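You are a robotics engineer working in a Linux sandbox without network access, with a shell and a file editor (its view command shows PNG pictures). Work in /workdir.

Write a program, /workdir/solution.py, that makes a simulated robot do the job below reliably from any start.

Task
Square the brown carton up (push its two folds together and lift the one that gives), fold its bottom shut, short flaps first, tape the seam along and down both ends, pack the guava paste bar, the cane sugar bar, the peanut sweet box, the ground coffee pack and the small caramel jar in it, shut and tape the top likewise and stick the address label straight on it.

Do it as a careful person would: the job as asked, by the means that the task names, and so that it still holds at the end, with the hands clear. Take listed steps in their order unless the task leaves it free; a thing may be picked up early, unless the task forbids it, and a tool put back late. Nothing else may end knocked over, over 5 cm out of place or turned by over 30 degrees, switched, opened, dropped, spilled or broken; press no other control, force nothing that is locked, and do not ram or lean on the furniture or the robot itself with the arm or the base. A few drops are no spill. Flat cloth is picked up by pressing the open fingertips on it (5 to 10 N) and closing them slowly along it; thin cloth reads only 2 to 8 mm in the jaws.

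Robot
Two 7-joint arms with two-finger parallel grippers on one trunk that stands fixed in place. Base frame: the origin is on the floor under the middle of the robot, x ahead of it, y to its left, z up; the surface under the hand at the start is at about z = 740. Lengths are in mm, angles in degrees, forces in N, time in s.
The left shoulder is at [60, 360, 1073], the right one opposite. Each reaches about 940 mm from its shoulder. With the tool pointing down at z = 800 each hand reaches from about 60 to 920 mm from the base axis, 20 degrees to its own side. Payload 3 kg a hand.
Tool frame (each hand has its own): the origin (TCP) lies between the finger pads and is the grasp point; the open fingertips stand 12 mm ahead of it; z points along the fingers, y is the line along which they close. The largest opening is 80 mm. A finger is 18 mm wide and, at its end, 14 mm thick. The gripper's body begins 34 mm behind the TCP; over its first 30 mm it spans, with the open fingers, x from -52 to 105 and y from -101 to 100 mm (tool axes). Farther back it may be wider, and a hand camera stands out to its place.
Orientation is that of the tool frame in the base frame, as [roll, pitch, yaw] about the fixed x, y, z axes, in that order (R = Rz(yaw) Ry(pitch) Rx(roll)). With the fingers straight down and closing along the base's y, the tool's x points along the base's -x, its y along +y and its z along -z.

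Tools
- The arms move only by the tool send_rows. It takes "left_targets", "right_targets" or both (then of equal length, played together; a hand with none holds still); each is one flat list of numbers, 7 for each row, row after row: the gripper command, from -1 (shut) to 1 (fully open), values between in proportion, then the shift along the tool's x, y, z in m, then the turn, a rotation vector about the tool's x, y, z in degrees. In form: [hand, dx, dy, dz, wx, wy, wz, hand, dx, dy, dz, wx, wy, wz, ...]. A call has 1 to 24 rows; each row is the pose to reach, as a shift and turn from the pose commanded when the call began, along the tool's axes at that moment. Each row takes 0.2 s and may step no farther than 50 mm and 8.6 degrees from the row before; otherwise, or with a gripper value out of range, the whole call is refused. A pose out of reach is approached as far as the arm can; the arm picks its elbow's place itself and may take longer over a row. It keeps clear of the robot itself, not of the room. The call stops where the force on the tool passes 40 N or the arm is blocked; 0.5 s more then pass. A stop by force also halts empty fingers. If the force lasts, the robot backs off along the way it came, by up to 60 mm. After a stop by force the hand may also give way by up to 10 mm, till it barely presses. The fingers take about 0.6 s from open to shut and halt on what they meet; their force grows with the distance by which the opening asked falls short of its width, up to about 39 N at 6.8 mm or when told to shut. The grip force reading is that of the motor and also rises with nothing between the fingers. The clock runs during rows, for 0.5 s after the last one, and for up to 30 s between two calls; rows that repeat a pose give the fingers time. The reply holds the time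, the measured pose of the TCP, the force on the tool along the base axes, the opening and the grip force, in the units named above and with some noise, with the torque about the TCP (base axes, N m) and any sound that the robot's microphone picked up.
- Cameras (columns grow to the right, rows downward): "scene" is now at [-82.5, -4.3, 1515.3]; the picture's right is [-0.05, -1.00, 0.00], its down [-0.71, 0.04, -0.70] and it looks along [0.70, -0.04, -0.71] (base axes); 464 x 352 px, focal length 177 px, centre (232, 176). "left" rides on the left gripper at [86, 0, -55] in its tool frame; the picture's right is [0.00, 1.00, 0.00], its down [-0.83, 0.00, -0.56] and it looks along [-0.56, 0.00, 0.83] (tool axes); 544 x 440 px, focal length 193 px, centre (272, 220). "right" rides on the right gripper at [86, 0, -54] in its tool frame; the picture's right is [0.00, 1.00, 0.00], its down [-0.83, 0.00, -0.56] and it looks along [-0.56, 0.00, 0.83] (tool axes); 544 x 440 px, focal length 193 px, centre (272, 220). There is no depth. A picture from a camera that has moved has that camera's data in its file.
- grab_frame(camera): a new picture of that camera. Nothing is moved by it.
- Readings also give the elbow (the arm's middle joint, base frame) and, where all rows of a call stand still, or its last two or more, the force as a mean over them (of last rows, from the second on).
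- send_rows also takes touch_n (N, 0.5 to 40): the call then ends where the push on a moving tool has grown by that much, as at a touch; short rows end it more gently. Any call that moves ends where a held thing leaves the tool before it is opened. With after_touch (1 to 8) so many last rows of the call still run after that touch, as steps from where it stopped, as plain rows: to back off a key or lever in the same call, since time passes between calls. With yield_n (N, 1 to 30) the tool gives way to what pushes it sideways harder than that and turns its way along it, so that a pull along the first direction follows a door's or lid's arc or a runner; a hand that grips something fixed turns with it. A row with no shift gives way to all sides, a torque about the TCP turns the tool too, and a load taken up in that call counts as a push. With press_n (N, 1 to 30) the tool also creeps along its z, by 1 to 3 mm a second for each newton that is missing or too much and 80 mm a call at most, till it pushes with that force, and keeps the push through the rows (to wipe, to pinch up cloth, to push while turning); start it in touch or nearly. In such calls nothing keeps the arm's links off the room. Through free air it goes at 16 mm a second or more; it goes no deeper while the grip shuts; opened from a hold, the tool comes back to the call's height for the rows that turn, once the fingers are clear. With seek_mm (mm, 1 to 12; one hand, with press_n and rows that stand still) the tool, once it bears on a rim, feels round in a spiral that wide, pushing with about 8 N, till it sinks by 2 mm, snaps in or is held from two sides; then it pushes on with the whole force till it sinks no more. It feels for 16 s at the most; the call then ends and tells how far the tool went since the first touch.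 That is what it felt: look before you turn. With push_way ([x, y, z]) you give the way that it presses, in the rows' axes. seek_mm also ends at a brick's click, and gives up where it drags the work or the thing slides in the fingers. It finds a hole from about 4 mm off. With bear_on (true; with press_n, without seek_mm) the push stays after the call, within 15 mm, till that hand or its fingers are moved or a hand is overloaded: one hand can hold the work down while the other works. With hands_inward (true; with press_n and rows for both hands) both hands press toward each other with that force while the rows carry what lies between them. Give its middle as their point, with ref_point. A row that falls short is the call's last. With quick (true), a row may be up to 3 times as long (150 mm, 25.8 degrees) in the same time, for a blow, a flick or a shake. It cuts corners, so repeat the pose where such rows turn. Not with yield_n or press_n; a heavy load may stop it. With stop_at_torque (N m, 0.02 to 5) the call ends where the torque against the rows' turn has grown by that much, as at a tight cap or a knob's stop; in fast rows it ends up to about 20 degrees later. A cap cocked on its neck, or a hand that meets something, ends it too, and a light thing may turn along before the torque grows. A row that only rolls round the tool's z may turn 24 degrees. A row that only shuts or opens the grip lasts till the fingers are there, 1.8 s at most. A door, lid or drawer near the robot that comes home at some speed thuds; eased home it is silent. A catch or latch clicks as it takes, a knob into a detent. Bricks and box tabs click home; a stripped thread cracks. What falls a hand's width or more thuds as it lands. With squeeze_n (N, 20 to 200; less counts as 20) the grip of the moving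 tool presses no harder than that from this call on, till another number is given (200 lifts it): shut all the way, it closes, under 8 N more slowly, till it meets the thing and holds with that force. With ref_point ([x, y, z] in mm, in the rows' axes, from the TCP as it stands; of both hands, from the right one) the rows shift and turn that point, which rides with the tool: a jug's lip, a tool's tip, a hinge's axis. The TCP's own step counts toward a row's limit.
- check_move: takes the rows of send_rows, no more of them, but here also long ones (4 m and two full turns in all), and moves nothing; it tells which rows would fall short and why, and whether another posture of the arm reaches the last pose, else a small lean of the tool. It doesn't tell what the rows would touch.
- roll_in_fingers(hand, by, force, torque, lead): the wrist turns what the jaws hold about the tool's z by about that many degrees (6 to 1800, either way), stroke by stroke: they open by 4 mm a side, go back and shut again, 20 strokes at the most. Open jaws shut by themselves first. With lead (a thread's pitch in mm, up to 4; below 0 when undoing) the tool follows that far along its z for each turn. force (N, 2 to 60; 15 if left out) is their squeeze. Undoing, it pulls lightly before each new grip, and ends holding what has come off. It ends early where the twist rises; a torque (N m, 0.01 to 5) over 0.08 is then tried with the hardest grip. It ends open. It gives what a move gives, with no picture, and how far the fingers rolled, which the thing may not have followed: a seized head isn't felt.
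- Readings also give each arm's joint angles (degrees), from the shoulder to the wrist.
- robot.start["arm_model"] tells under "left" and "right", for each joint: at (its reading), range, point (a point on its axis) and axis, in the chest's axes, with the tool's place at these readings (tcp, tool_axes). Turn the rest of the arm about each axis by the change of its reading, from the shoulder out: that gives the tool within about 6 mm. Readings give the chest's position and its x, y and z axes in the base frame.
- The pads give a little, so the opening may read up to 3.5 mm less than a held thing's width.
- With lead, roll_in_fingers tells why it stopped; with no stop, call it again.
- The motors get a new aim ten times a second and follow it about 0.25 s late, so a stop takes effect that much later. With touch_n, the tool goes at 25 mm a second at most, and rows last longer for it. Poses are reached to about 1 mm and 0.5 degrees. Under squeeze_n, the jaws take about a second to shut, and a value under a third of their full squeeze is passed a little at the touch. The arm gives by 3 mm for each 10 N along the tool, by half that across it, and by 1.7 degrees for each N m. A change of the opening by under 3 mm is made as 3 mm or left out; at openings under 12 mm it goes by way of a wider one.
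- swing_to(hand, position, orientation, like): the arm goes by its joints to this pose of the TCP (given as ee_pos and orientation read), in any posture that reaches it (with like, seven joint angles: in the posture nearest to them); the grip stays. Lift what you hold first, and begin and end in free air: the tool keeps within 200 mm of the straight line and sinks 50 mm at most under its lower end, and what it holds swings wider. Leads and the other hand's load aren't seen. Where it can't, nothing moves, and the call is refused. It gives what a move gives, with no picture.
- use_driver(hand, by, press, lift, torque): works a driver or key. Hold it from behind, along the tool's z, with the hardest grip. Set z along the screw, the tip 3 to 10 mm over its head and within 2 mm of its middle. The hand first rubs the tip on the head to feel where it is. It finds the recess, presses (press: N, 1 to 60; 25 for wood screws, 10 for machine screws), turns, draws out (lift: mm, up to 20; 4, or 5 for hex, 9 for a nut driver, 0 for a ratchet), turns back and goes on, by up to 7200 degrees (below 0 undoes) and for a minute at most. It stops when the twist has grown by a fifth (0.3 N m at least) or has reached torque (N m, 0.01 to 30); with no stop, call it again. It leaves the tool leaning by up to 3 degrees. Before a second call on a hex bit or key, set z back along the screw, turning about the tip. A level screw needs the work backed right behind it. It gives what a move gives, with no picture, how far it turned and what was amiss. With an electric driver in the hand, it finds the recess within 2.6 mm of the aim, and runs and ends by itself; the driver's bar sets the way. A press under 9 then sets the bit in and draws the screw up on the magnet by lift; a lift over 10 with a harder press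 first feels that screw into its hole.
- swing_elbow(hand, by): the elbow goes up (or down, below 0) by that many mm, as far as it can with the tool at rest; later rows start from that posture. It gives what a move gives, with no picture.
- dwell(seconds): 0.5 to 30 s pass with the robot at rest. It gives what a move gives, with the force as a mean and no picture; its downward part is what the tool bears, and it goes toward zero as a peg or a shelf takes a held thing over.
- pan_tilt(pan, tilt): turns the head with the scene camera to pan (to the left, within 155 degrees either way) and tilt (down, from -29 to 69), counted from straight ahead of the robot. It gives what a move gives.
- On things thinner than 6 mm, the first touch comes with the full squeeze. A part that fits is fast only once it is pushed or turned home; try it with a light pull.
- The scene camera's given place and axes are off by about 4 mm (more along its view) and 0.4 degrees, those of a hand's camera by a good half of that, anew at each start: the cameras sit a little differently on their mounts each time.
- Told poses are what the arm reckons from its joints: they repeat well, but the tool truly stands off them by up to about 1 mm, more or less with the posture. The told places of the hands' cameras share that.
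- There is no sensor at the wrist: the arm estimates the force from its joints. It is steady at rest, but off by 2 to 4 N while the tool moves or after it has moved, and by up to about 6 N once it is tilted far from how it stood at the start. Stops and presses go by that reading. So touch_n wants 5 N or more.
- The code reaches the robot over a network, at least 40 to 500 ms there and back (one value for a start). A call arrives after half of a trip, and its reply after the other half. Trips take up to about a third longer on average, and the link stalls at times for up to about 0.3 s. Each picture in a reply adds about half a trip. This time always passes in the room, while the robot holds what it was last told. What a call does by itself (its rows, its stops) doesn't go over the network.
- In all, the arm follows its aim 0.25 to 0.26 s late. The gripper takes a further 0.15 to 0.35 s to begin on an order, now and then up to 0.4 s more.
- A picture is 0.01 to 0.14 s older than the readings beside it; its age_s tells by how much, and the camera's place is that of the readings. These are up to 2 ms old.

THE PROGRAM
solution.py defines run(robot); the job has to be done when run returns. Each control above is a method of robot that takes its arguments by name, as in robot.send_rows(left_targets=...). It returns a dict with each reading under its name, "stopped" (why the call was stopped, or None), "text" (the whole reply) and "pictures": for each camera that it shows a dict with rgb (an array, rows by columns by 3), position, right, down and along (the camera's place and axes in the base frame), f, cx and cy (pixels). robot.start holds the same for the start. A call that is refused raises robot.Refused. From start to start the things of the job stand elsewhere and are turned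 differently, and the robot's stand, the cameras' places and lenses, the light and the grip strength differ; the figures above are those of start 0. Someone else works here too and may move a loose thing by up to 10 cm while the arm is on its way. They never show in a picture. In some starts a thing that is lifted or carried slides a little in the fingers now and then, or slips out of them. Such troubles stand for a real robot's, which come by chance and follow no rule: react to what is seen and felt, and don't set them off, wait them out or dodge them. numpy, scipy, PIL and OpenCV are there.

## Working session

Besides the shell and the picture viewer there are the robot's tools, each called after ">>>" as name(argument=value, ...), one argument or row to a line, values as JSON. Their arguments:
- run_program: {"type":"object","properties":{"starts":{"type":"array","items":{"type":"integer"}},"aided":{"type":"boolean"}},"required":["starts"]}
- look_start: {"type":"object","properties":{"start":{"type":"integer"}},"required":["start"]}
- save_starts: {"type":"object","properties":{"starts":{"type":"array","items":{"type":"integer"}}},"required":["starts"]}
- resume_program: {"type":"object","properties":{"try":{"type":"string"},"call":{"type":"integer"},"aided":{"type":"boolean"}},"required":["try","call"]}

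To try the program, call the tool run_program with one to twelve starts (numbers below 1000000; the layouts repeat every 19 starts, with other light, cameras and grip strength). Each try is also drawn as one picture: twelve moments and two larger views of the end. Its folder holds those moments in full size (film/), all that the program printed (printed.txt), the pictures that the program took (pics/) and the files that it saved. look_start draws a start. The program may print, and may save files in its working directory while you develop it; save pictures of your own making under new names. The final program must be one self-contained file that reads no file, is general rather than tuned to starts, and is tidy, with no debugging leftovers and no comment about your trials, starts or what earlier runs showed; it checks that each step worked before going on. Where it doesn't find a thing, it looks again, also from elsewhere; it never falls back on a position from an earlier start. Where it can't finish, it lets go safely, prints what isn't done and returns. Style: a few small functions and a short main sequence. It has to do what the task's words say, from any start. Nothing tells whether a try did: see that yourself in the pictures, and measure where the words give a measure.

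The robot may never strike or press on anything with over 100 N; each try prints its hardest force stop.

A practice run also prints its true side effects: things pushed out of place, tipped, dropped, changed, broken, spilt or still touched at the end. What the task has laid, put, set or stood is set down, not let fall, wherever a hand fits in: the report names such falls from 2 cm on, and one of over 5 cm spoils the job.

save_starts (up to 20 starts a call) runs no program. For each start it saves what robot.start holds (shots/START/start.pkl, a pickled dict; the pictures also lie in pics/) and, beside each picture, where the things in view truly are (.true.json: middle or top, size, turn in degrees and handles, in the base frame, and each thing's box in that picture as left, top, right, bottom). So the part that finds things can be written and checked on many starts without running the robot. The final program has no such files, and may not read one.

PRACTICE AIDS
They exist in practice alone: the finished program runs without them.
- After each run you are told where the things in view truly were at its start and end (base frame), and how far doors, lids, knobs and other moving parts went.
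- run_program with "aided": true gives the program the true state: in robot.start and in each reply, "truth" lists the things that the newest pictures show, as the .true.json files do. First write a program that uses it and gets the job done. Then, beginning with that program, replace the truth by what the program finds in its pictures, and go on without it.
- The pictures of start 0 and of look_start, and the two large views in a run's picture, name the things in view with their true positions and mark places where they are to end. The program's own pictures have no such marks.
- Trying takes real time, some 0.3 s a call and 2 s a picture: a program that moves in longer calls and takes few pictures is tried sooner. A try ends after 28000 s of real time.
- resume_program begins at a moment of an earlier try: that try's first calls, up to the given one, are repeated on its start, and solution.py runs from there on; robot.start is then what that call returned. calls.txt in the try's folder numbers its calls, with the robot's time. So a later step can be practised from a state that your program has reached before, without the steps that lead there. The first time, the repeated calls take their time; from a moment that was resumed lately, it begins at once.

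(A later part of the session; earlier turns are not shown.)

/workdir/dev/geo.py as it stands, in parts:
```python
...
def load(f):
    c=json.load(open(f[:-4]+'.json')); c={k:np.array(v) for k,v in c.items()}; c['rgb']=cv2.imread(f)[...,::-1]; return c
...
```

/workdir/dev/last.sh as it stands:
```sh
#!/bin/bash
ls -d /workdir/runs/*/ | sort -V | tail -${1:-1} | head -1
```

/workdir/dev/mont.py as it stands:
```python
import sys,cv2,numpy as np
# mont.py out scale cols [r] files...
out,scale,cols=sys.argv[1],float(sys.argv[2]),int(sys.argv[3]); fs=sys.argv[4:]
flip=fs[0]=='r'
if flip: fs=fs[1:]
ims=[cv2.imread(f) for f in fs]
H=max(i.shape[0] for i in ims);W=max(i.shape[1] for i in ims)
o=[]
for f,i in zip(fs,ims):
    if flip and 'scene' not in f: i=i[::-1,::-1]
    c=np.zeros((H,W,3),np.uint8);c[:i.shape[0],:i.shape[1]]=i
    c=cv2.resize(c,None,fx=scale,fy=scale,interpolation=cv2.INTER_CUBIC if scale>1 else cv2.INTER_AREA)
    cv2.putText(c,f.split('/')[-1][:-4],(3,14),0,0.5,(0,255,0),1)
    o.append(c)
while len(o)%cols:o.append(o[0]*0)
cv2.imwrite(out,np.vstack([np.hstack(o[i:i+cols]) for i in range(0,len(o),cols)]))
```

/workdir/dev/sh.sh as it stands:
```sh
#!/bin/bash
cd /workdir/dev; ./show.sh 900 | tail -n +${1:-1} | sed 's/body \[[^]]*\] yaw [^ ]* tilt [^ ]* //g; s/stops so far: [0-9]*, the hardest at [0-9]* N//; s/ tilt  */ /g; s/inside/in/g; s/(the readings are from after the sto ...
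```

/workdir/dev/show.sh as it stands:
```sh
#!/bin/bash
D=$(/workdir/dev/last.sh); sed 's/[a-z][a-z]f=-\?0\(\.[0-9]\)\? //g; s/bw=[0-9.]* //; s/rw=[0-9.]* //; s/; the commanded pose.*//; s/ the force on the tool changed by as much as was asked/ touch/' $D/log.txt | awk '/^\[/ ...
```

>>> resume_program(
  try="runs/038_start17",
  call=83,
  aided=true,
)

```text
start 17: the program ran to its end; ended at 225 s after 14 calls; force stops 0; side effects: yard tape gun is still touched; picture: runs/041_start17/film.png
truly, at the start (base frame, mm): guava paste bar middle [888.0, 256.0, 756.0], turned 135.0 degrees; brown carton inside top [665.0, 75.0, 828.0], turned -90.0 degrees; cane sugar bar middle [648.0, 271.0, 754.0], turned -12.0 degrees; peanut sweet box middle [821.0, 438.0, 757.0], turned -116.0 degrees; ground coffee pack middle [712.0, 410.0, 759.0], turned -14.0 degrees; small caramel jar middle [658.0, 490.0, 770.0], turned -168.0 degrees; address label middle [695.0, -485.0, 815.0], turned -90.0 degrees; brown carton back wall middle [710.0, -95.0, 752.0], turned to 178.0 degrees (shut 90.0, open 0.0); brown carton back bottom flap middle [616.0, -95.0, 752.0], turned to 0.0 degrees (shut 90.0, open 0.0); brown carton back top flap middle [804.0, -95.0, 752.0], turned to 0.0 degrees (shut 90.0, open 0.0); brown carton left bottom flap middle [620.0, 110.0, 749.0], turned to 0.0 degrees (shut 90.0, open 0.0); red tape gun middle [724.0, -316.0, 769.0], turned 2.0 degrees; brown carton front bottom flap middle [616.0, 75.0, 742.0], turned to 0.0 degrees (shut 90.0, open 0.0); brown carton left wall middle [710.0, 110.0, 749.0], turned to 2.0 degrees (shut 90.0, open 0.0); brown carton front top flap middle [804.0, 75.0, 742.0], turned to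 0.0 degrees (shut 90.0, open 0.0)
truly, at the end (base frame, mm): brown carton middle [652.0, 37.0, 876.0], turned 156.0 degrees; guava paste bar middle [888.0, 256.0, 756.0], turned 135.0 degrees; cane sugar bar middle [648.0, 271.0, 754.0], turned -12.0 degrees; address label middle [695.0, -485.0, 815.0], turned -90.0 degrees; red tape gun middle [738.0, -22.0, 1038.0], turned 86.0 degrees; brown carton front bottom flap middle [639.0, 7.0, 955.0], turned to 50.2 degrees (shut 90.0, open 0.0); brown carton left bottom flap middle [690.0, -74.0, 925.0], turned to 87.4 degrees (shut 90.0, open 0.0); brown carton back bottom flap middle [596.0, -92.0, 955.0], turned to 49.7 degrees (shut 90.0, open 0.0); brown carton right bottom flap middle [545.0, -11.0, 925.0], turned to 87.3 degrees (shut 90.0, open 0.0); brown carton front top flap middle [652.0, 37.0, 783.0], turned to -0.0 degrees (shut 90.0, open 0.0); brown carton back wall middle [583.0, -122.0, 876.0], turned to 90.1 degrees (shut 90.0, open 0.0); brown carton right wall middle [506.0, 6.0, 876.0], turned to 89.9 degrees (shut 90.0, open 0.0); brown carton right top flap middle [506.0, 7.0, 787.0], turned to -0.0 degrees (shut 90.0, open 0.0); brown carton back top flap middle [583.0, -121.0, 783.0], turned to 1.6 degrees (shut 90.0, open 0.0); leaflet middle [1069.0, 0.0, 873.0], turned -90.0 degrees
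truly, parts that move: brown carton back wall turns from 90 (shut) to 0 (open) degrees: 178 at the start, 90.1 to 178 on the way, 90.1 at the end; brown carton back bottom flap turns from 90 (shut) to 0 (open) degrees: 0 at the start, 0 to 90.3 on the way, 49.7 at the end; brown carton back top flap turns from 90 (shut) to 0 (open) degrees: 0 at the start, 0 to 1.6 on the way, 1.6 at the end; brown carton left bottom flap turns from 90 (shut) to 0 (open) degrees: 0 at the start, 0 to 90 on the way, 87.4 at the end; brown carton front bottom flap turns from 90 (shut) to 0 (open) degrees: 0 at the start, 0 to 90.3 on the way, 50.2 at the end; brown carton left wall turns from 90 (shut) to 0 (open) degrees: 2 at the start, 2 to 89.9 on the way, 89.9 at the end; brown carton front top flap turns from 90 (shut) to 0 (open) degrees: 0 at the start, 0 to 0 on the way, -0 at the end; brown carton right bottom flap turns from 90 (shut) to 0 (open) degrees: 89.7 at the start, 87.3 to 90 on the way, 87.3 at the end
```

```bash
cd /workdir/dev; ./sh.sh 1 220; D=$(./last.sh); tail -2 $D/calls.txt; python3 mont.py /tmp/m.png 1.2 2 $D/pics/*left.png $D/film/11*
```

```text
[hold] 196.3 roller [130.5 1.2 -55.2] F [ 3. -0.1 -4.4] T [-0.2 -0.5 0. ] L [-5.3 1.5 23.8] 21.9 [] | bbf=90.3 fbf=90.3 lbf=90 rbf=90 in [627.0, -25.0, 921.0] yaw 165.0 
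[press] 198.3 roller [120.9 0.7 -55.2] F [ 4.6 -0.2 -4.8] T [-0.3 -0.9 -0.2] L [-5.4 1.3 24. ] 23.2 [] | bbf=90.3 fbf=90.3 lbf=90 rbf=90 in [627.0, -25.0, 921.0] yaw 165.0 
[up] 199.8 roller [120.6 0.1 -29.3] F [ 2.7 -0.9 -5. ] T [ 0. -0.7 0.1] L [-5.2 1.2 23.8] 23.2 [] | bbf=90.3 fbf=90.3 lbf=90 rbf=90 in [627.0, -25.0, 921.0] yaw 165.0 
[up] 201.2 roller [119.5 0.4 -6.5] F [ 3.1 -1. -3. ] T [-0.2 -0.5 -0.1] L [-5.2 1. 23.9] 23.2 [] | bbf=90.3 fbf=90.3 lbf=90 rbf=90 in [627.0, -25.0, 921.0] yaw 165.0 
[corner] 205.5 roller [107.8 -0.8 6.1] F [-0.5 -1.5 -3. ] T [-0.4 -0.3 0.2] L [-5. 1.2 23.8] 21.9 [] | bbf=90.3 fbf=90.3 lbf=90 rbf=90 in [627.0, -26.0, 921.0] yaw 165.0 
[top] 207.8 roller [104.4 4. -9.1] F [ 2.2 -0.9 7.2] T [0.5 0.7 0.3] L [-4.2 1.3 23.6] 22.1 [] | bbf=90.3 fbf=90.3 lbf=90 rbf=90 in [627.0, -25.0, 921.0] yaw 165.0 
[top] 211.0 roller [ 88.2 11.7 -25.3] F [6.3 2.2 9.7] T [ 1.3 -0.5 -0.5] L [-3.8 -1.4 24. ] 22.4 [] | bbf=90.3 fbf=90.3 lbf=90 rbf=90 in [626.0, -27.0, 921.0] yaw 165.0 
[top] 214.7 roller [ 58.1 7.4 -29.2] F [ 9.5 1.3 13. ] T [ 1.3 -1.5 -0.7] L [-4.6 1. 24.5] 21.9 [] | bbf=90.3 fbf=90.3 lbf=90 rbf=90 in [627.0, -26.0, 921.0] yaw 165.0 
[left up] 217.3 roller [ 44.7 -0.7 -35.3] F [-0. 1.2 -3.1] T [-0.1 -0.3 0.3] L [-1.4 0.5 2.6] 21.9 [] | bbf=65.4 fbf=63.3 lbf=88.3 rbf=88.4 in [620.0, -32.0, 921.0] yaw 160.0 
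[left off] 219.4 roller [ 45. -1.3 -35.2] F [-0.5 -0. -3.4] T [-0.5 -0.1 0.2] L [-0.8 1.3 0.7] 21.9 [] | bbf=49.8 fbf=50.3 lbf=87.4 lw=89.8 rbf=87.4 in [619.0, -33.0, 921.0] yaw 159.0 
!! ['left hand OOR: row 13 (row 13: the arm is stretched; short by 7.0 mm and 4.0 degrees)'] {'left': array([727.9, 82.7, 980.9])}
[HALT] t=223.3 stop=None
 l [727.9, 82.7, 980.9] [-142.6, -64.0, -168.1] F [2.2, -2.1, 0.3] T [0.16, 0.16, -0.37] w 79.9 0.1 q [1, 78, 26, 23, 38, 111, 55] err [0. 0. 0.]
 r [715.6, -52.5, 1079.2] [-90.7, -84.2, -14.9] F [-1.1, -0.5, -3.0] T [-0.61, -0.03, 0.16] w 21.9 24.7 q [-43, 56, 76, 106, 72, 30, 51] err [-5. 3.3 -2.9]
 ['left hand OOR: row 13 (row 13: the arm is stretched; short by 7.0 mm and 4.0 degrees)'] | bbf=49.7 fbf=50.2 lbf=87.4 lw=89.9 rbf=87.3 in [618.0, -42.0, 921.0] yaw 156.0 
96 223.9 s grab_frame
97 224.5 s grab_frame
```

View /tmp/m.png

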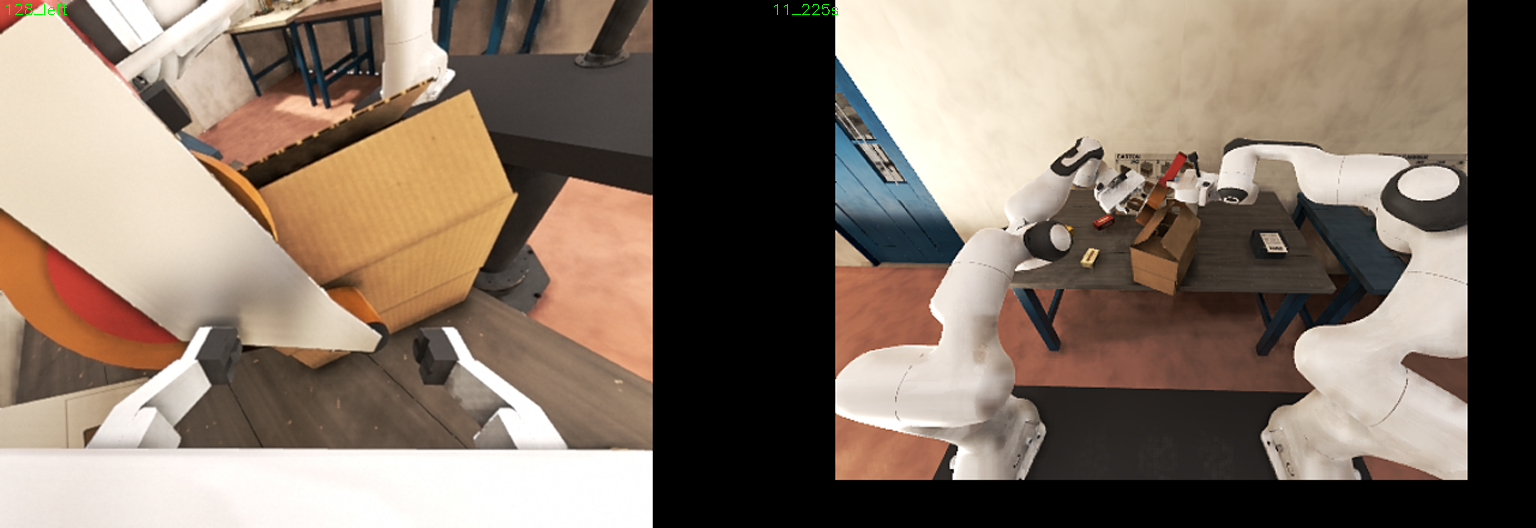

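```bash
cd /workdir/dev; ls; cat lib0.py; cat tp.py; cat e9.py; cat tail.py
```

```text
e1.py
e2.py
e3.py
e4.py
e5.py
e6.py
e7.py
e8.py
e9.py
fl.py
geo.py
kin.py
last.sh
lib0.py
log.txt
mk.sh
mont.py
ps.py
sh.sh
show.sh
sq.py
t1.py
t2.py
tail.py
tp.py
import numpy as np, cv2
from scipy.spatial.transform import Rotation as Rot
_log=open('log.txt','w')
def log(*a):
    print(*a,file=_log,flush=True)
np.set_printoptions(precision=1,suppress=True,linewidth=200)
DOWN = np.diag([-1.0, 1.0, -1.0])
def rot(axis, deg):
    a = {'x': (1,0,0), 'y': (0,1,0), 'z': (0,0,1)}.get(axis, axis) if isinstance(axis, str) else axis
    a = np.array(a, float)
    return Rot.from_rotvec(a/np.linalg.norm(a)*np.radians(deg)).as_matrix()
def unit(v):
    v = np.array(v, float); return v/np.linalg.norm(v)
def frame(z, x):
    z = unit(z); x = np.array(x, float); x = unit(x - z*(x@z))
    return np.column_stack([x, np.cross(z, x), z])
STRICT=True
class Halt(Exception): pass
class Bot:
    def __init__(s, robot):
        s.r = robot; s.last = robot.start; s.cmd = {}; s.grip = {}
        for h in ('left','right'):
            s.sync(h); s.grip[h] = s.last[h+'_width']/40-1 if s.last[h+'_finger_force']<8 else -1.0
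            s.grip[h] = float(np.clip(s.grip[h],-1,1))
    def pose(s, h):
        return np.array(s.last[h+'_ee_pos'], float), Rot.from_euler('xyz', s.last[h+'_orientation'], degrees=True).as_matrix()
    def force(s,h): return np.array(s.last[h+'_force'],float)
    def sync(s, h): s.cmd[h] = s.pose(h)
    def play(s, paths, **kw):
        """paths: {hand: [(p, R, grip)...]}"""
        n = len(next(iter(paths.values())))
        for i in range(0, n, 24):
            args = {}; start={h:s.cmd[h][0] for h in paths}
            for h, path in paths.items():
                p0, R0 = s.cmd[h]; rows = []
                for p, R, g in path[i:i+24]:
                    rows += [float(g), *(R0.T@(p-p0)/1000), *Rot.from_matrix(R0.T@R).as_rotvec(degrees=True)]
                args[h+'_targets'] = [round(float(v),6) for v in rows]
            s.last = s.r.send_rows(**args, **kw)
            for h, path in paths.items():
                p, R, g = path[i:i+24][-1]; s.cmd[h] = (p, R); s.grip[h] = g
                moved=np.linalg.norm(p-start[h])
                if 'press_n' in kw and not s.last['stopped']:
                    q,Q=s.pose(h); w=Q@np.array(kw.get('push_way',(0,0,1.)))
                    s.cmd[h]=(q+w*max(0,-s.force(h)@w)/2.7,R)
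                elif s.last['stopped'] or np.linalg.norm(s.pose(h)[0]-p)>15: s.sync(h)
                elif moved>60 and np.linalg.norm(s.force(h))<5: s.sync(h)
            if s.last['stopped'] or 'out of reach' in s.last['text'] or 'leant' in s.last['text']: log('!!',[x for x in s.last['text'].split('\n') if 'stopped in' in x or 'out of reach' in x or 'leant' in x], {h:s.pose(h)[0] for h in paths})
            if STRICT and ('out of reach' in s.last['text'] or (s.last['stopped'] and 'touch_n' not in kw)): raise Halt()
            if s.last['stopped'] or any(np.linalg.norm(s.pose(h)[0]-paths[h][i:i+24][-1][0])>45 for h in paths): break
        return s.last
    def line(s, a, b, n):
        w = Rot.from_matrix(a[1].T@b[1]).as_rotvec()
        return [(a[0]+(b[0]-a[0])*k/n, a[1]@Rot.from_rotvec(w*k/n).as_matrix(), b[2]) for k in range(1, n+1)]
    def go(s, step=35, turn=7.5, **goals):
        """left=[(p,R,g),...] way points; None keeps"""
        kw = {k: goals.pop(k) for k in list(goals) if k not in ('left','right')}
        goals = {h: (g if isinstance(g, list) else [g]) for h, g in goals.items()}
        cur = {h: (*s.cmd[h], s.grip[h]) for h in goals}
        paths = {h: [] for h in goals}
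        for i in range(max(map(len, goals.values()))):
            nxt = {}; n = 1
            for h in goals:
                w = goals[h][min(i, len(goals[h])-1)]; w = tuple(w)+(None,)*(3-len(w))
                nxt[h] = (cur[h][0] if w[0] is None else np.array(w[0], float), cur[h][1] if w[1] is None else w[1], cur[h][2] if w[2] is None else w[2])
                n = max(n, np.linalg.norm(nxt[h][0]-cur[h][0])/step, np.degrees(Rot.from_matrix(cur[h][1].T@nxt[h][1]).magnitude())/turn)
            for h in goals: paths[h] += s.line(cur[h], nxt[h], int(np.ceil(n-1e-6)))
            cur = nxt
        return s.play(paths, **kw)
    def swing(s,h,p,R,like):
        s.last=s.r.swing_to(hand=h,position=[float(v) for v in p],orientation=[float(v) for v in Rot.from_matrix(R).as_euler('xyz',degrees=True)],like=[float(v) for v in like]); s.sync(h)
    def home(s,h):
        s.swing(h,(480,330 if h=='left' else -330,1100),DOWN,[0,-15,0,135,0,60,0])
    def say(s, tag=''):
        l = s.last
        log(f"[{tag}] t={l['t']} stop={l['stopped']}")
        for h in ('left','right'):
            log('   ', h[0], l[h+'_ee_pos'], l[h+'_orientation'], 'F', l[h+'_force'], 'T', l[h+'_wrist_torque'], 'w', l[h+'_width'], l[h+'_finger_force'], 'q', [round(v) for v in l[h+'_joint angles']], 'err', np.round(s.pose(h)[0]-s.cmd[h][0],1))
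        extra = [x for x in l['text'].split('\n') if not x.startswith(('t:','left_','right_','chest','head','left joints','right joints'))]
        if extra: log('    ', extra)
    def truth(s, full=False):
        for t in s.last.get('truth', []):
            if full: log('     ', {k:v for k,v in t.items() if k not in ('box','moves','shut_open')})
            elif 'carton' in t['name'] : log('     ', t['name'], t.get('centre',t.get('top')), t.get('now',''), t.get('yaw',''), t.get('tilt',''))
    def snap(s, cam):
        r = s.r.grab_frame(camera=cam)
        if 'truth' in r: s.last['truth'] = r['truth']
        return r['pictures'][cam]
    def cam_pose(s, eye, at, up=(0,0,1)):
        """tool pose so that hand camera is at eye looking at `at`; picture down ~ toward -up or so"""
        al = unit(np.array(at,float)-eye); dn = np.array(up,float); dn = unit(dn-al*(dn@al)); rt = np.cross(dn, al)
        C = np.column_stack([rt, dn, al]); Ct = np.column_stack([[0,1,0],[-0.8272,0,-0.562],[-0.562,0,0.8272]])
        R = C@Ct.T
        return np.array(eye,float)-R@np.array([86,0,-55.]), R
def ang(b):
    T={t['name'].replace('brown carton','').strip():t for t in b.last.get('truth',[]) if 'carton' in t['name']}
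    o=[]
    for n,t in sorted(T.items()):
        if 'now' in t: o.append(''.join(w[0] for w in n.split())+'=%g'%t['now'])
    for n in ('','inside'):
        if n in T: t=T[n]; o.append(f"{n or 'body'} {t.get('centre',t.get('top'))} yaw {t['yaw']} tilt {t.get('tilt','')}")
    log('      ',' '.join(o)); return T
def brief(b,tag='',hs='lr'):
    l=b.last; s=f"[{tag}] t={l['t']}"
    for h in ('left','right'):
        if h[0] in hs: s+=f" {h[0]}:{np.array(l[h+'_ee_pos'])} F{np.array(l[h+'_force'])} w{l[h+'_width']}"
    extra = [x for x in l['text'].split('\n') if not x.startswith(('t:','left_','right_','chest','head','left joints','right joints'))]
    log(s,*extra)
GA=45; ROLLER=V(GA-236,-31,0)
def gunpose(B,u,z,g):
    c,s=cs(g); R=frame(B.w,s*B.u+c*Z)
    return (B(u,0,z)-R@ROLLER,R,-1)
def pick_gun(b,h,yaw):
    R=rot('z',yaw)@DOWN; p=V(*h)-GA*R[:,0]
    b.go(right=[(p+(0,0,260),R,.3),(p+(0,0,50),)]); 
    b.go(right=(p+(0,0,13),),step=8); b.snap('right'); b.go(right=(p+(0,0,7),),step=4); brief(b,'gun','r')
    b.go(right=(None,R,-1)); b.play({'right':[(*b.cmd['right'],-1)]*4})
    b.go(right=(p+(0,0,300),)); brief(b,'gun','r')
def look(b,eye,at,up=(0,0,-1),h='left'):
    p,R=b.cam_pose(V(*eye),at,up); b.go(**{h:(p,R)}); b.snap(h)
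def rl(b,B,tag):
    p,R=b.pose('right'); log(f'[{tag}]',b.last['t'],'roller',B.R.T@(p+R@ROLLER-B.c),'F',B.R.T@b.force('right'),'T',np.round(B.R.T@b.last['right_wrist_torque'],2),'L',B.R.T@b.force('left'),b.last['right_width'],[x for x in b.last['text'].split('\n') if 'ound' in x or 'hear' in x]); ang(b)
def roll(b,B,ws,tag,step=8,**kw):
    b.go(right=[gunpose(B,*w) for w in ws],step=step,**kw); rl(b,B,tag)
def proll(b,B,ws,n,way,tag,step=8):
    "rows relative: keeps the offset that press_n has built up"
    w0=gunpose(B,*ws[0]); d=b.cmd['right'][0]-w0[0]; d=way*(d@way)
    b.go(right=[(gunpose(B,*w)[0]+d,)+gunpose(B,*w)[1:] for w in ws],step=step,press_n=n,push_way=list(b.cmd['right'][1].T@way)); rl(b,B,tag)
def main(b):
    B=Box((624.5,-26,927),-16); Rh=b.cmd['left'][1]
    hold(b,'left',24,10,bear_on=True,push_way=list(Rh.T@-Z)); rl(b,B,'hold')
    roll(b,B,[(120,-56,25)]*5,'press')
    roll(b,B,[(120,-30,25)],'up')
    roll(b,B,[(120,-8,25)],'up')
    roll(b,B,[(120,-2,22),(117,3,18),(110,4,15)],'corner',4)
    proll(b,B,[(110,4,15)]*8,15,-Z,'top')
    proll(b,B,[(110,4,15),(85,4,10)],15,-Z,'top',4)
    proll(b,B,[(85,4,10),(50,4,5)],15,-Z,'top',4)
    b.go(left=(B(-70,0,40),),step=4); rl(b,B,'left up')
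    b.go(left=[(B(-70,0,90),),(B(-70,140,130),)]); rl(b,B,'left off')
    look(b,B(130,190,110),B(100,0,0))
    b.snap('scene')
def run(robot):
    b=Bot(robot)
    try: main(b)
    except Halt: b.say('HALT'); b.snap('scene'); ang(b); b.snap('left'); b.snap('right')
```

```bash
cd /workdir/dev; cat sq.py; cat fl.py; cat e7.py
```

```text
RL=rot('z',-90)@DOWN; RR=rot('z',90)@DOWN
def V(*a): return np.array(a,float)
def cs(d): return np.cos(np.radians(d)),np.sin(np.radians(d))
def T(b,name): return next(t for t in b.last['truth'] if t['name']==name)
def hold(b,h,n,rows=4,**kw):
    return b.play({h:[(*b.cmd[h],b.grip[h])]*rows},press_n=n,**kw)
def drag17(b):
    b.go(left=[((680,110,900),DOWN,.5),((680,110,775),)], right=[((680,-130,900),DOWN,.5),((680,-130,775),)])
    b.go(left=((680,110,762.5),),right=((680,-130,764),))
    pl,pr=b.cmd['left'][0],b.cmd['right'][0]
    b.go(left=(pl+(-125,-35,0),),right=(pr+(-125,-35,0),),step=15)
    b.go(left=((555,75,860),),right=((555,-165,860),))
def square(b,x,y):
    "x,y: middle of the flat carton"
    b.go(left=[((x,y+220,860),RL,.25),((x,y+220,753.5),)],right=[((x,y-220,860),RR,.25),((x,y-220,753.5),)])
    def tips(th):
        c,s=cs(th); fold=y+205-60*min(th,40)/40
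        push=np.interp(th,[2,8,20,45,90],[10,10,3,1,1])
        l=V(x,fold+max(9,54-55*c/s)-push,753.5)
        r=V(x,fold-240-170*c-9-2*s+push,747.5+170*s-np.interp(th,[20,60],[0,12]))
        return (l,RL,.25),(r,RR,.25)
    l,r=tips(2); b.go(left=l,right=r,step=4); brief(b,'squeeze'); ang(b)
    for ths in ((3,4,5,6,8,10,13,16,20),(25,30,35,40,45),(50,55,60,65,70,75,80,85,88)):
        w=[tips(t) for t in ths]; b.play({'left':[k[0] for k in w],'right':[k[1] for k in w]}); brief(b,'arc%d'%ths[-1]); ang(b)
    hold(b,'right',12,10,bear_on=True); brief(b,'bear'); ang(b)
    p=b.cmd['left'][0]; mid=b.pose('right')[0][1]+130
    b.go(left=[(p+(0,20,20),),((x,p[1]+20,960),),((x,mid+60,960),),((x,mid+60,935),)]); brief(b,'ltop'); ang(b)
    hold(b,'left',12,8,bear_on=True); brief(b,'bear'); ang(b)
    p=b.cmd['right'][0]
    b.go(right=[(p+(0,-15,15),),((x,p[1]-15,950),),((x,mid-80,950),),((x,mid-80,935),)])
    hold(b,'right',12,8,bear_on=True); brief(b,'bear'); ang(b)
    b.go(left=[(b.cmd['left'][0]+(0,0,40),),((x-30,mid+330,1020),)])
    p=b.pose('right')[0]
    def arc(th): 
        c,s=cs(th); return p+170*V(0,-c,s-1)
    def rel(ths,n):
        d=b.cmd['right'][0]-arc(ths[0])
        b.play({'right':[(arc(t)+d,RR,.25) for t in ths]},press_n=n); brief(b,str(ths[-1]),'r'); ang(b)
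    rel(range(90,137,2),12)
    p=b.pose('right')[0]
    b.go(right=[(p+(0,-30,45),),(p+(0,-30,120),)],step=10); ang(b)
    b.last=b.r.dwell(seconds=2); b.snap('scene'); ang(b)
def stand(b,x,y,to,yaw=0):
    "x,y: middle of the top wall of the lying tube"
    R=frame((1,0,0),(0,-1,0)); p=V(x-136+15,y,915)
    b.go(right=[((x-150,y,1050),DOWN,0),(p+(-80,0,80),R),(p+(-40,0,0),),(p,)]); brief(b,'at flap','r')
    b.go(right=(p,R,-1)); b.play({'right':[(p,R,-1)]*4}); brief(b,'pinch','r'); ang(b)
    b.go(right=(p+(0,0,170),),step=25); brief(b,'lift','r'); b.snap('scene'); ang(b)
    R1=rot('y',90)@R
    q=V(to[0],to[1],1085)+rot('z',yaw)@V(0,-86,0)
    b.go(right=[(q+(0,60,0),R1),(q,rot('z',yaw)@DOWN)]); brief(b,'hang','r'); b.snap('scene'); ang(b)
    b.go(right=(q+(0,0,-1085+740+272-15+5),),step=10); brief(b,'down','r'); b.snap('scene'); ang(b)
    b.go(right=(None,None,-.3)); b.go(right=(b.cmd['right'][0]+(0,0,80),)); b.snap('scene'); ang(b)
X,Y,Z=np.eye(3)
def rep(b,tag,hs=('left','right')):
    log(f'[{tag}]',b.last['t'],*[f'{h[0]}:F{np.round(b.force(h)).astype(int)} {np.round(b.pose(h)[0]).astype(int)}' for h in hs]); ang(b)
def qs(b): log('[q]',*[np.round(b.last[h+'_joint angles']).astype(int) for h in ('left','right')])
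def lean(out,deg,cam=1):
    "tool down, leaning toward out by deg, camera toward cam*out"
    c,s=cs(deg); return frame(-c*Z-s*out,cam*out)
def onflap(H,out,phi,R,side=1,r=66,g=.25):
    c,s=cs(phi); d=c*Z-s*out; n=side*(c*out+s*Z)
    return (H+r*d+(2+9*abs(n@R[:,0]))*n-12*R[:,2],R,g)
def up(w,dz): return (w[0]+(0,0,dz),)+w[1:]
class Box:
    def __init__(s,c,yaw): s.c=V(*c); s.yaw=yaw; s.R=rot('z',yaw); s.u,s.w=s.R[:,0],s.R[:,1]
    def __call__(s,*p): return s.c+s.R@V(*p)
def splay(b,B):
    P=lambda sg,t: onflap(B(0,sg*86.5,0),sg*B.w,t,lean(sg*B.w,0),-1)
    both=lambda ts,dz=0: dict(left=[up(P(1,t),dz) for t in ts],right=[up(P(-1,t),dz) for t in ts])
    w=both([12],70)
    b.go(left=(B(0,200,170),)+w['left'][0][1:],right=(B(0,-200,170),)+w['right'][0][1:])
    b.go(**w); b.go(**both([12]+list(range(8,-101,-6)))); rep(b,'splay')
    b.go(**both([-80,-60,-40])); b.go(**both([-40],90)); b.snap('scene'); rep(b,'rel')
def shorts(b,B,top=125):
    def P(sg,t): return onflap(B(sg*122,0,-4),sg*B.u,t,lean(sg*B.u,np.interp(t,[0,60,105,135],[-8 if sg>0 else 15,12,15,2])),r=np.interp(t,[0,90,135,150],[68,58,50,44]))
    both=lambda ts,dz=0: dict(left=[up(P(-1,t),dz) for t in ts],right=[up(P(1,t),dz) for t in ts])
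    w=both([-10],60)
    b.go(left=(B(-120,150,160),w['left'][0][1]),right=(B(120,-150,160),w['right'][0][1]))
    b.go(**w); b.go(**both([-10])); b.go(**both(range(-10,106,5))); rep(b,'short105')
    b.go(**both(list(range(110,top+1,5)))); rep(b,'short'); qs(b)
    b.go(**both(range(top,40,-10))); b.go(left=[up(P(-1,45),60),(B(-120,100,150),)],right=[up(P(1,45),60),(B(120,-150,150),)]); b.snap('scene'); rep(b,'rel')
def longs(b,B):
    P=lambda sg,t: onflap(B(0,sg*86.5,0),sg*B.w,t,lean(sg*B.w,np.interp(t,[-60,0,60],[10,25,45])),r=np.interp(t,[0,60],[66,52]))
    Rh=lean(B.w,0)
    b.go(left=(B(0,100,150),Rh,1),right=(B(0,-190,150),)+P(-1,-66)[1:])
    b.go(left=[(B(0,40,130),),(B(0,40,55),)],right=[(B(0,-190,60),),(B(0,-190,20),)])
    b.go(left=(B(0,40,7),),step=8); rep(b,'hold')
    b.go(right=[P(-1,t) for t in range(-66,1,6)]); rep(b,'r0')
    for t in (24,48,72): b.go(right=[P(-1,k) for k in range(t-18,t+1,6)]); rep(b,'r%d'%t)
    b.go(right=[P(-1,t) for t in (78,84,90,93)]); rep(b,'r90'); qs(b)
    b.go(left=[(B(0,45,70),),(B(0,100,130),),(B(0,190,130),)+P(1,-66)[1:],(B(0,190,20),)]); rep(b,'left off')
    b.go(left=[P(1,t) for t in range(-66,1,6)]); rep(b,'l0')
    b.go(left=[P(1,t) for t in range(6,55,6)]); rep(b,'l54')
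    b.go(left=[P(1,t) for t in (60,66,72,78,84,90,93,93,93)]); rep(b,'l90'); qs(b)
    both=lambda ts,dz=0: dict(left=[up(P(1,t),dz) for t in ts],right=[up(P(-1,t),dz) for t in ts])
    b.go(**both(range(80,10,-10))); b.go(left=(B(0,150,150),),right=(B(0,-150,150),)); b.snap('scene'); rep(b,'rel')
def centre(b):
    t=T(b,'brown carton inside'); a=V(*T(b,'brown carton back wall')['centre']); c=V(*t['top']); yaw=(t['yaw']+90)%180-90
    u=rot('z',yaw)[:,0]; c=c+u*((a-c)@u)/2; c[2]=a[2]+51; log(c,yaw)
    return Box(c,yaw)
def main(b):
    drag17(b)
    square(b,586,-45)
    c=T(b,'brown carton back wall')['centre']
    stand(b,c[0],c[1],(618,-15),-17)
    b.home('right'); b.home('left'); b.snap('scene')
    splay(b,centre(b)); shorts(b,centre(b)); longs(b,centre(b))
```

```bash
cd /workdir; ls runs | tail -50; ls runs/041_start17 runs/041_start17/pics; cat runs/041_start17/printed.txt | tail -20; python3 -c "
import json;d=json.load(open('shots/17/pics/000_scene.true.json'));
for t in (d if isinstance(d,list) else d.get('things',d)): print(t)"
```

```text
002_start1
003_start0
004_start0
005_start0
006_start0
007_start17
008_start17
009_start17
010_start17
011_start17
012_start17
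013_start17
014_start17
015_start17
016_start17
017_start17
018_start17
019_start17
020_start17
021_start17
022_start17
023_start17
024_start17
025_start17
026_start17
027_start17
028_start17
029_start17
030_start17
031_start17
032_start17
033_start17
034_start17
035_start17
036_start17
037_start17
038_start17
039_start17
040_start17
041_start17
runs/041_start17:
calls.txt
film
film.png
log.txt
pics
printed.txt
solution.py

runs/041_start17/pics:
113_right.json
113_right.png
127_scene.json
127_scene.png
128_left.json
128_left.png
129_right.json
129_right.png
{'name': 'guava paste bar', 'centre': [888.0, 256.0, 756.0], 'size': [95.0, 48.0, 32.0], 'yaw': 135.0, 'tilt': 0, 'foot_top_z': [740.0, 772.0], 'box': [189, 157, 205, 169]}
{'name': 'brown carton inside', 'top': [665.0, 75.0, 828.0], 'size': [228.0, 158.0], 'yaw': -90.0}
{'name': 'cane sugar bar', 'centre': [648.0, 271.0, 754.0], 'size': [85.0, 50.0, 28.0], 'yaw': -12.0, 'tilt': 0, 'foot_top_z': [740.0, 768.0], 'box': [180, 182, 195, 197]}
{'name': 'peanut sweet box', 'centre': [821.0, 438.0, 757.0], 'size': [90.0, 45.0, 34.0], 'yaw': -116.0, 'tilt': 0, 'foot_top_z': [740.0, 774.0], 'box': [159, 163, 175, 174]}
{'name': 'ground coffee pack', 'centre': [712.0, 410.0, 759.0], 'size': [95.0, 52.0, 38.0], 'yaw': -14.0, 'tilt': 0, 'foot_top_z': [740.0, 778.0], 'box': [158, 173, 175, 189]}
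{'name': 'small caramel jar', 'centre': [658.0, 490.0, 770.0], 'size': [52.0, 52.0, 60.0], 'yaw': -168.0, 'tilt': 0, 'foot_top_z': [740.0, 800.0], 'box': [143, 179, 156, 192]}
{'name': 'address label', 'centre': [695.0, -485.0, 815.0], 'size': [76.0, 114.0, 0.0], 'yaw': -90.0, 'tilt': 0, 'foot_top_z': [814.0, 816.0], 'box': [312, 171, 332, 185]}
{'name': 'brown carton back wall', 'centre': [710.0, -95.0, 752.0], 'moves': 'turns', 'axis': [-1.0, 0.0, 0.0], 'pivot': [710.0, -215.0, 750.0], 'now': 178.0, 'shut_open': [90.0, 0.0], 'box': [230, 177, 273, 190]}
{'name': 'brown carton back bottom flap', 'centre': [616.0, -95.0, 752.0], 'handles': [[581.0, -134.0, 752.0]], 'moves': 'turns', 'axis': [0.0, -1.0, 0.0], 'pivot': [659.0, -95.0, 752.0], 'now': 0.0, 'shut_open': [90.0, 0.0], 'box': [231, 189, 274, 201]}
{'name': 'brown carton back top flap', 'centre': [804.0, -95.0, 752.0], 'handles': [[839.0, -95.0, 752.0]], 'moves': 'turns', 'axis': [0.0, 1.0, 0.0], 'pivot': [761.0, -95.0, 752.0], 'now': 0.0, 'shut_open': [90.0, 0.0], 'box': [232, 168, 270, 177]}
{'name': 'brown carton left bottom flap', 'centre': [620.0, 110.0, 749.0], 'handles': [[585.0, 83.0, 750.0]], 'moves': 'turns', 'axis': [0.0, -1.0, 0.03], 'pivot': [663.0, 110.0, 749.0], 'now': 0.0, 'shut_open': [90.0, 0.0], 'box': [200, 188, 230, 200]}
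{'name': 'red tape gun', 'centre': [724.0, -316.0, 769.0], 'size': [307.0, 125.0, 58.0], 'yaw': 2.0, 'tilt': 0, 'foot_top_z': [740.0, 798.0], 'handles': [[631.0, -337.0, 769.0]], 'box': [276, 160, 301, 201]}
{'name': 'brown carton front bottom flap', 'centre': [616.0, 75.0, 742.0], 'handles': [[581.0, 114.0, 742.0]], 'moves': 'turns', 'axis': [0.0, 1.0, 0.0], 'pivot': [659.0, 75.0, 742.0], 'now': 0.0, 'shut_open': [90.0, 0.0], 'box': [200, 190, 243, 202]}
{'name': 'brown carton left wall', 'centre': [710.0, 110.0, 749.0], 'moves': 'turns', 'axis': [-1.0, 0.0, 0.0], 'pivot': [710.0, 25.0, 750.0], 'now': 2.0, 'shut_open': [90.0, 0.0], 'box': [201, 177, 231, 189]}
{'name': 'brown carton front top flap', 'centre': [804.0, 75.0, 742.0], 'handles': [[839.0, 75.0, 742.0]], 'moves': 'turns', 'axis': [0.0, -1.0, 0.0], 'pivot': [761.0, 75.0, 742.0], 'now': 0.0, 'shut_open': [90.0, 0.0]}
```

View /workdir/start0/pics/000_right.png

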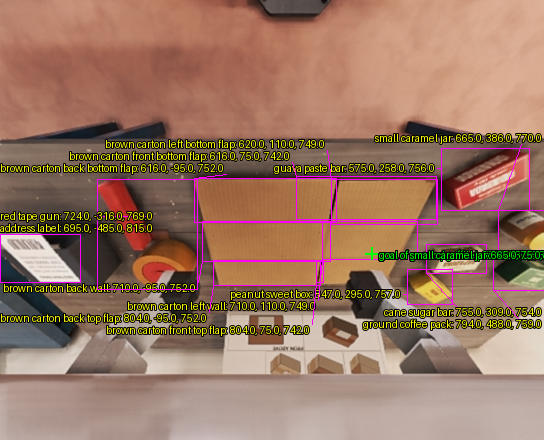

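```bash
cd /workdir; for r in runs/00[1-9]* runs/01[0-3]*; do echo $r $(ls $r/pics/*.png | wc -l) $(ls $r/pics | grep png | tr '\n' ' '); done; ls /workdir /tmp/*.png 2>/dev/null
```

```text
runs/002_start1 3 000_left.png 000_right.png 000_scene.png
runs/003_start0 12 000_left.png 000_right.png 000_scene.png 002_scene.png 004_right.png 006_right.png 009_right.png 011_right.png 015_right.png 017_right.png 020_right.png 023_right.png
runs/004_start0 10 000_left.png 000_right.png 000_scene.png 004_right.png 009_left.png 011_left.png 014_left.png 016_left.png 019_left.png 020_right.png
runs/005_start0 4 000_left.png 000_right.png 000_scene.png 008_scene.png
runs/006_start0 7 000_left.png 000_right.png 000_scene.png 006_left.png 007_right.png 009_scene.png 021_scene.png
runs/007_start17 6 000_left.png 000_right.png 000_scene.png 006_scene.png 022_scene.png 023_right.png
runs/008_start17 2 024_scene.png 032_scene.png
runs/009_start17 2 033_scene.png 048_scene.png
runs/010_start17 6 000_left.png 000_right.png 000_scene.png 005_left.png 009_left.png 011_left.png
runs/011_start17 4 000_left.png 000_right.png 000_scene.png 028_scene.png
runs/012_start17 16 000_left.png 000_right.png 000_scene.png 008_right.png 010_left.png 014_left.png 017_left.png 020_left.png 022_left.png 024_left.png 027_left.png 029_left.png 031_left.png 034_left.png 036_left.png 037_scene.png
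runs/013_start17 15 011_left.png 013_left.png 015_left.png 018_left.png 020_left.png 024_left.png 026_left.png 028_left.png 031_left.png 033_left.png 037_left.png 039_left.png 041_left.png 044_left.png 046_left.png
/tmp/m.png

/workdir:
__pycache__
dev
pics
runs
shots
solution.py
start0
tab.py
```

```bash
cd /workdir; python3 dev/mont.py /tmp/m.png 1.0 3 runs/003_start0/pics/{004,006,009,011,015,017,020,023}_right.png; python3 dev/mont.py /tmp/m2.png 1.0 3 runs/004_start0/pics/{004_right,009_left,011_left,014_left,016_left,019_left}.png
```

```text
(no output)
```

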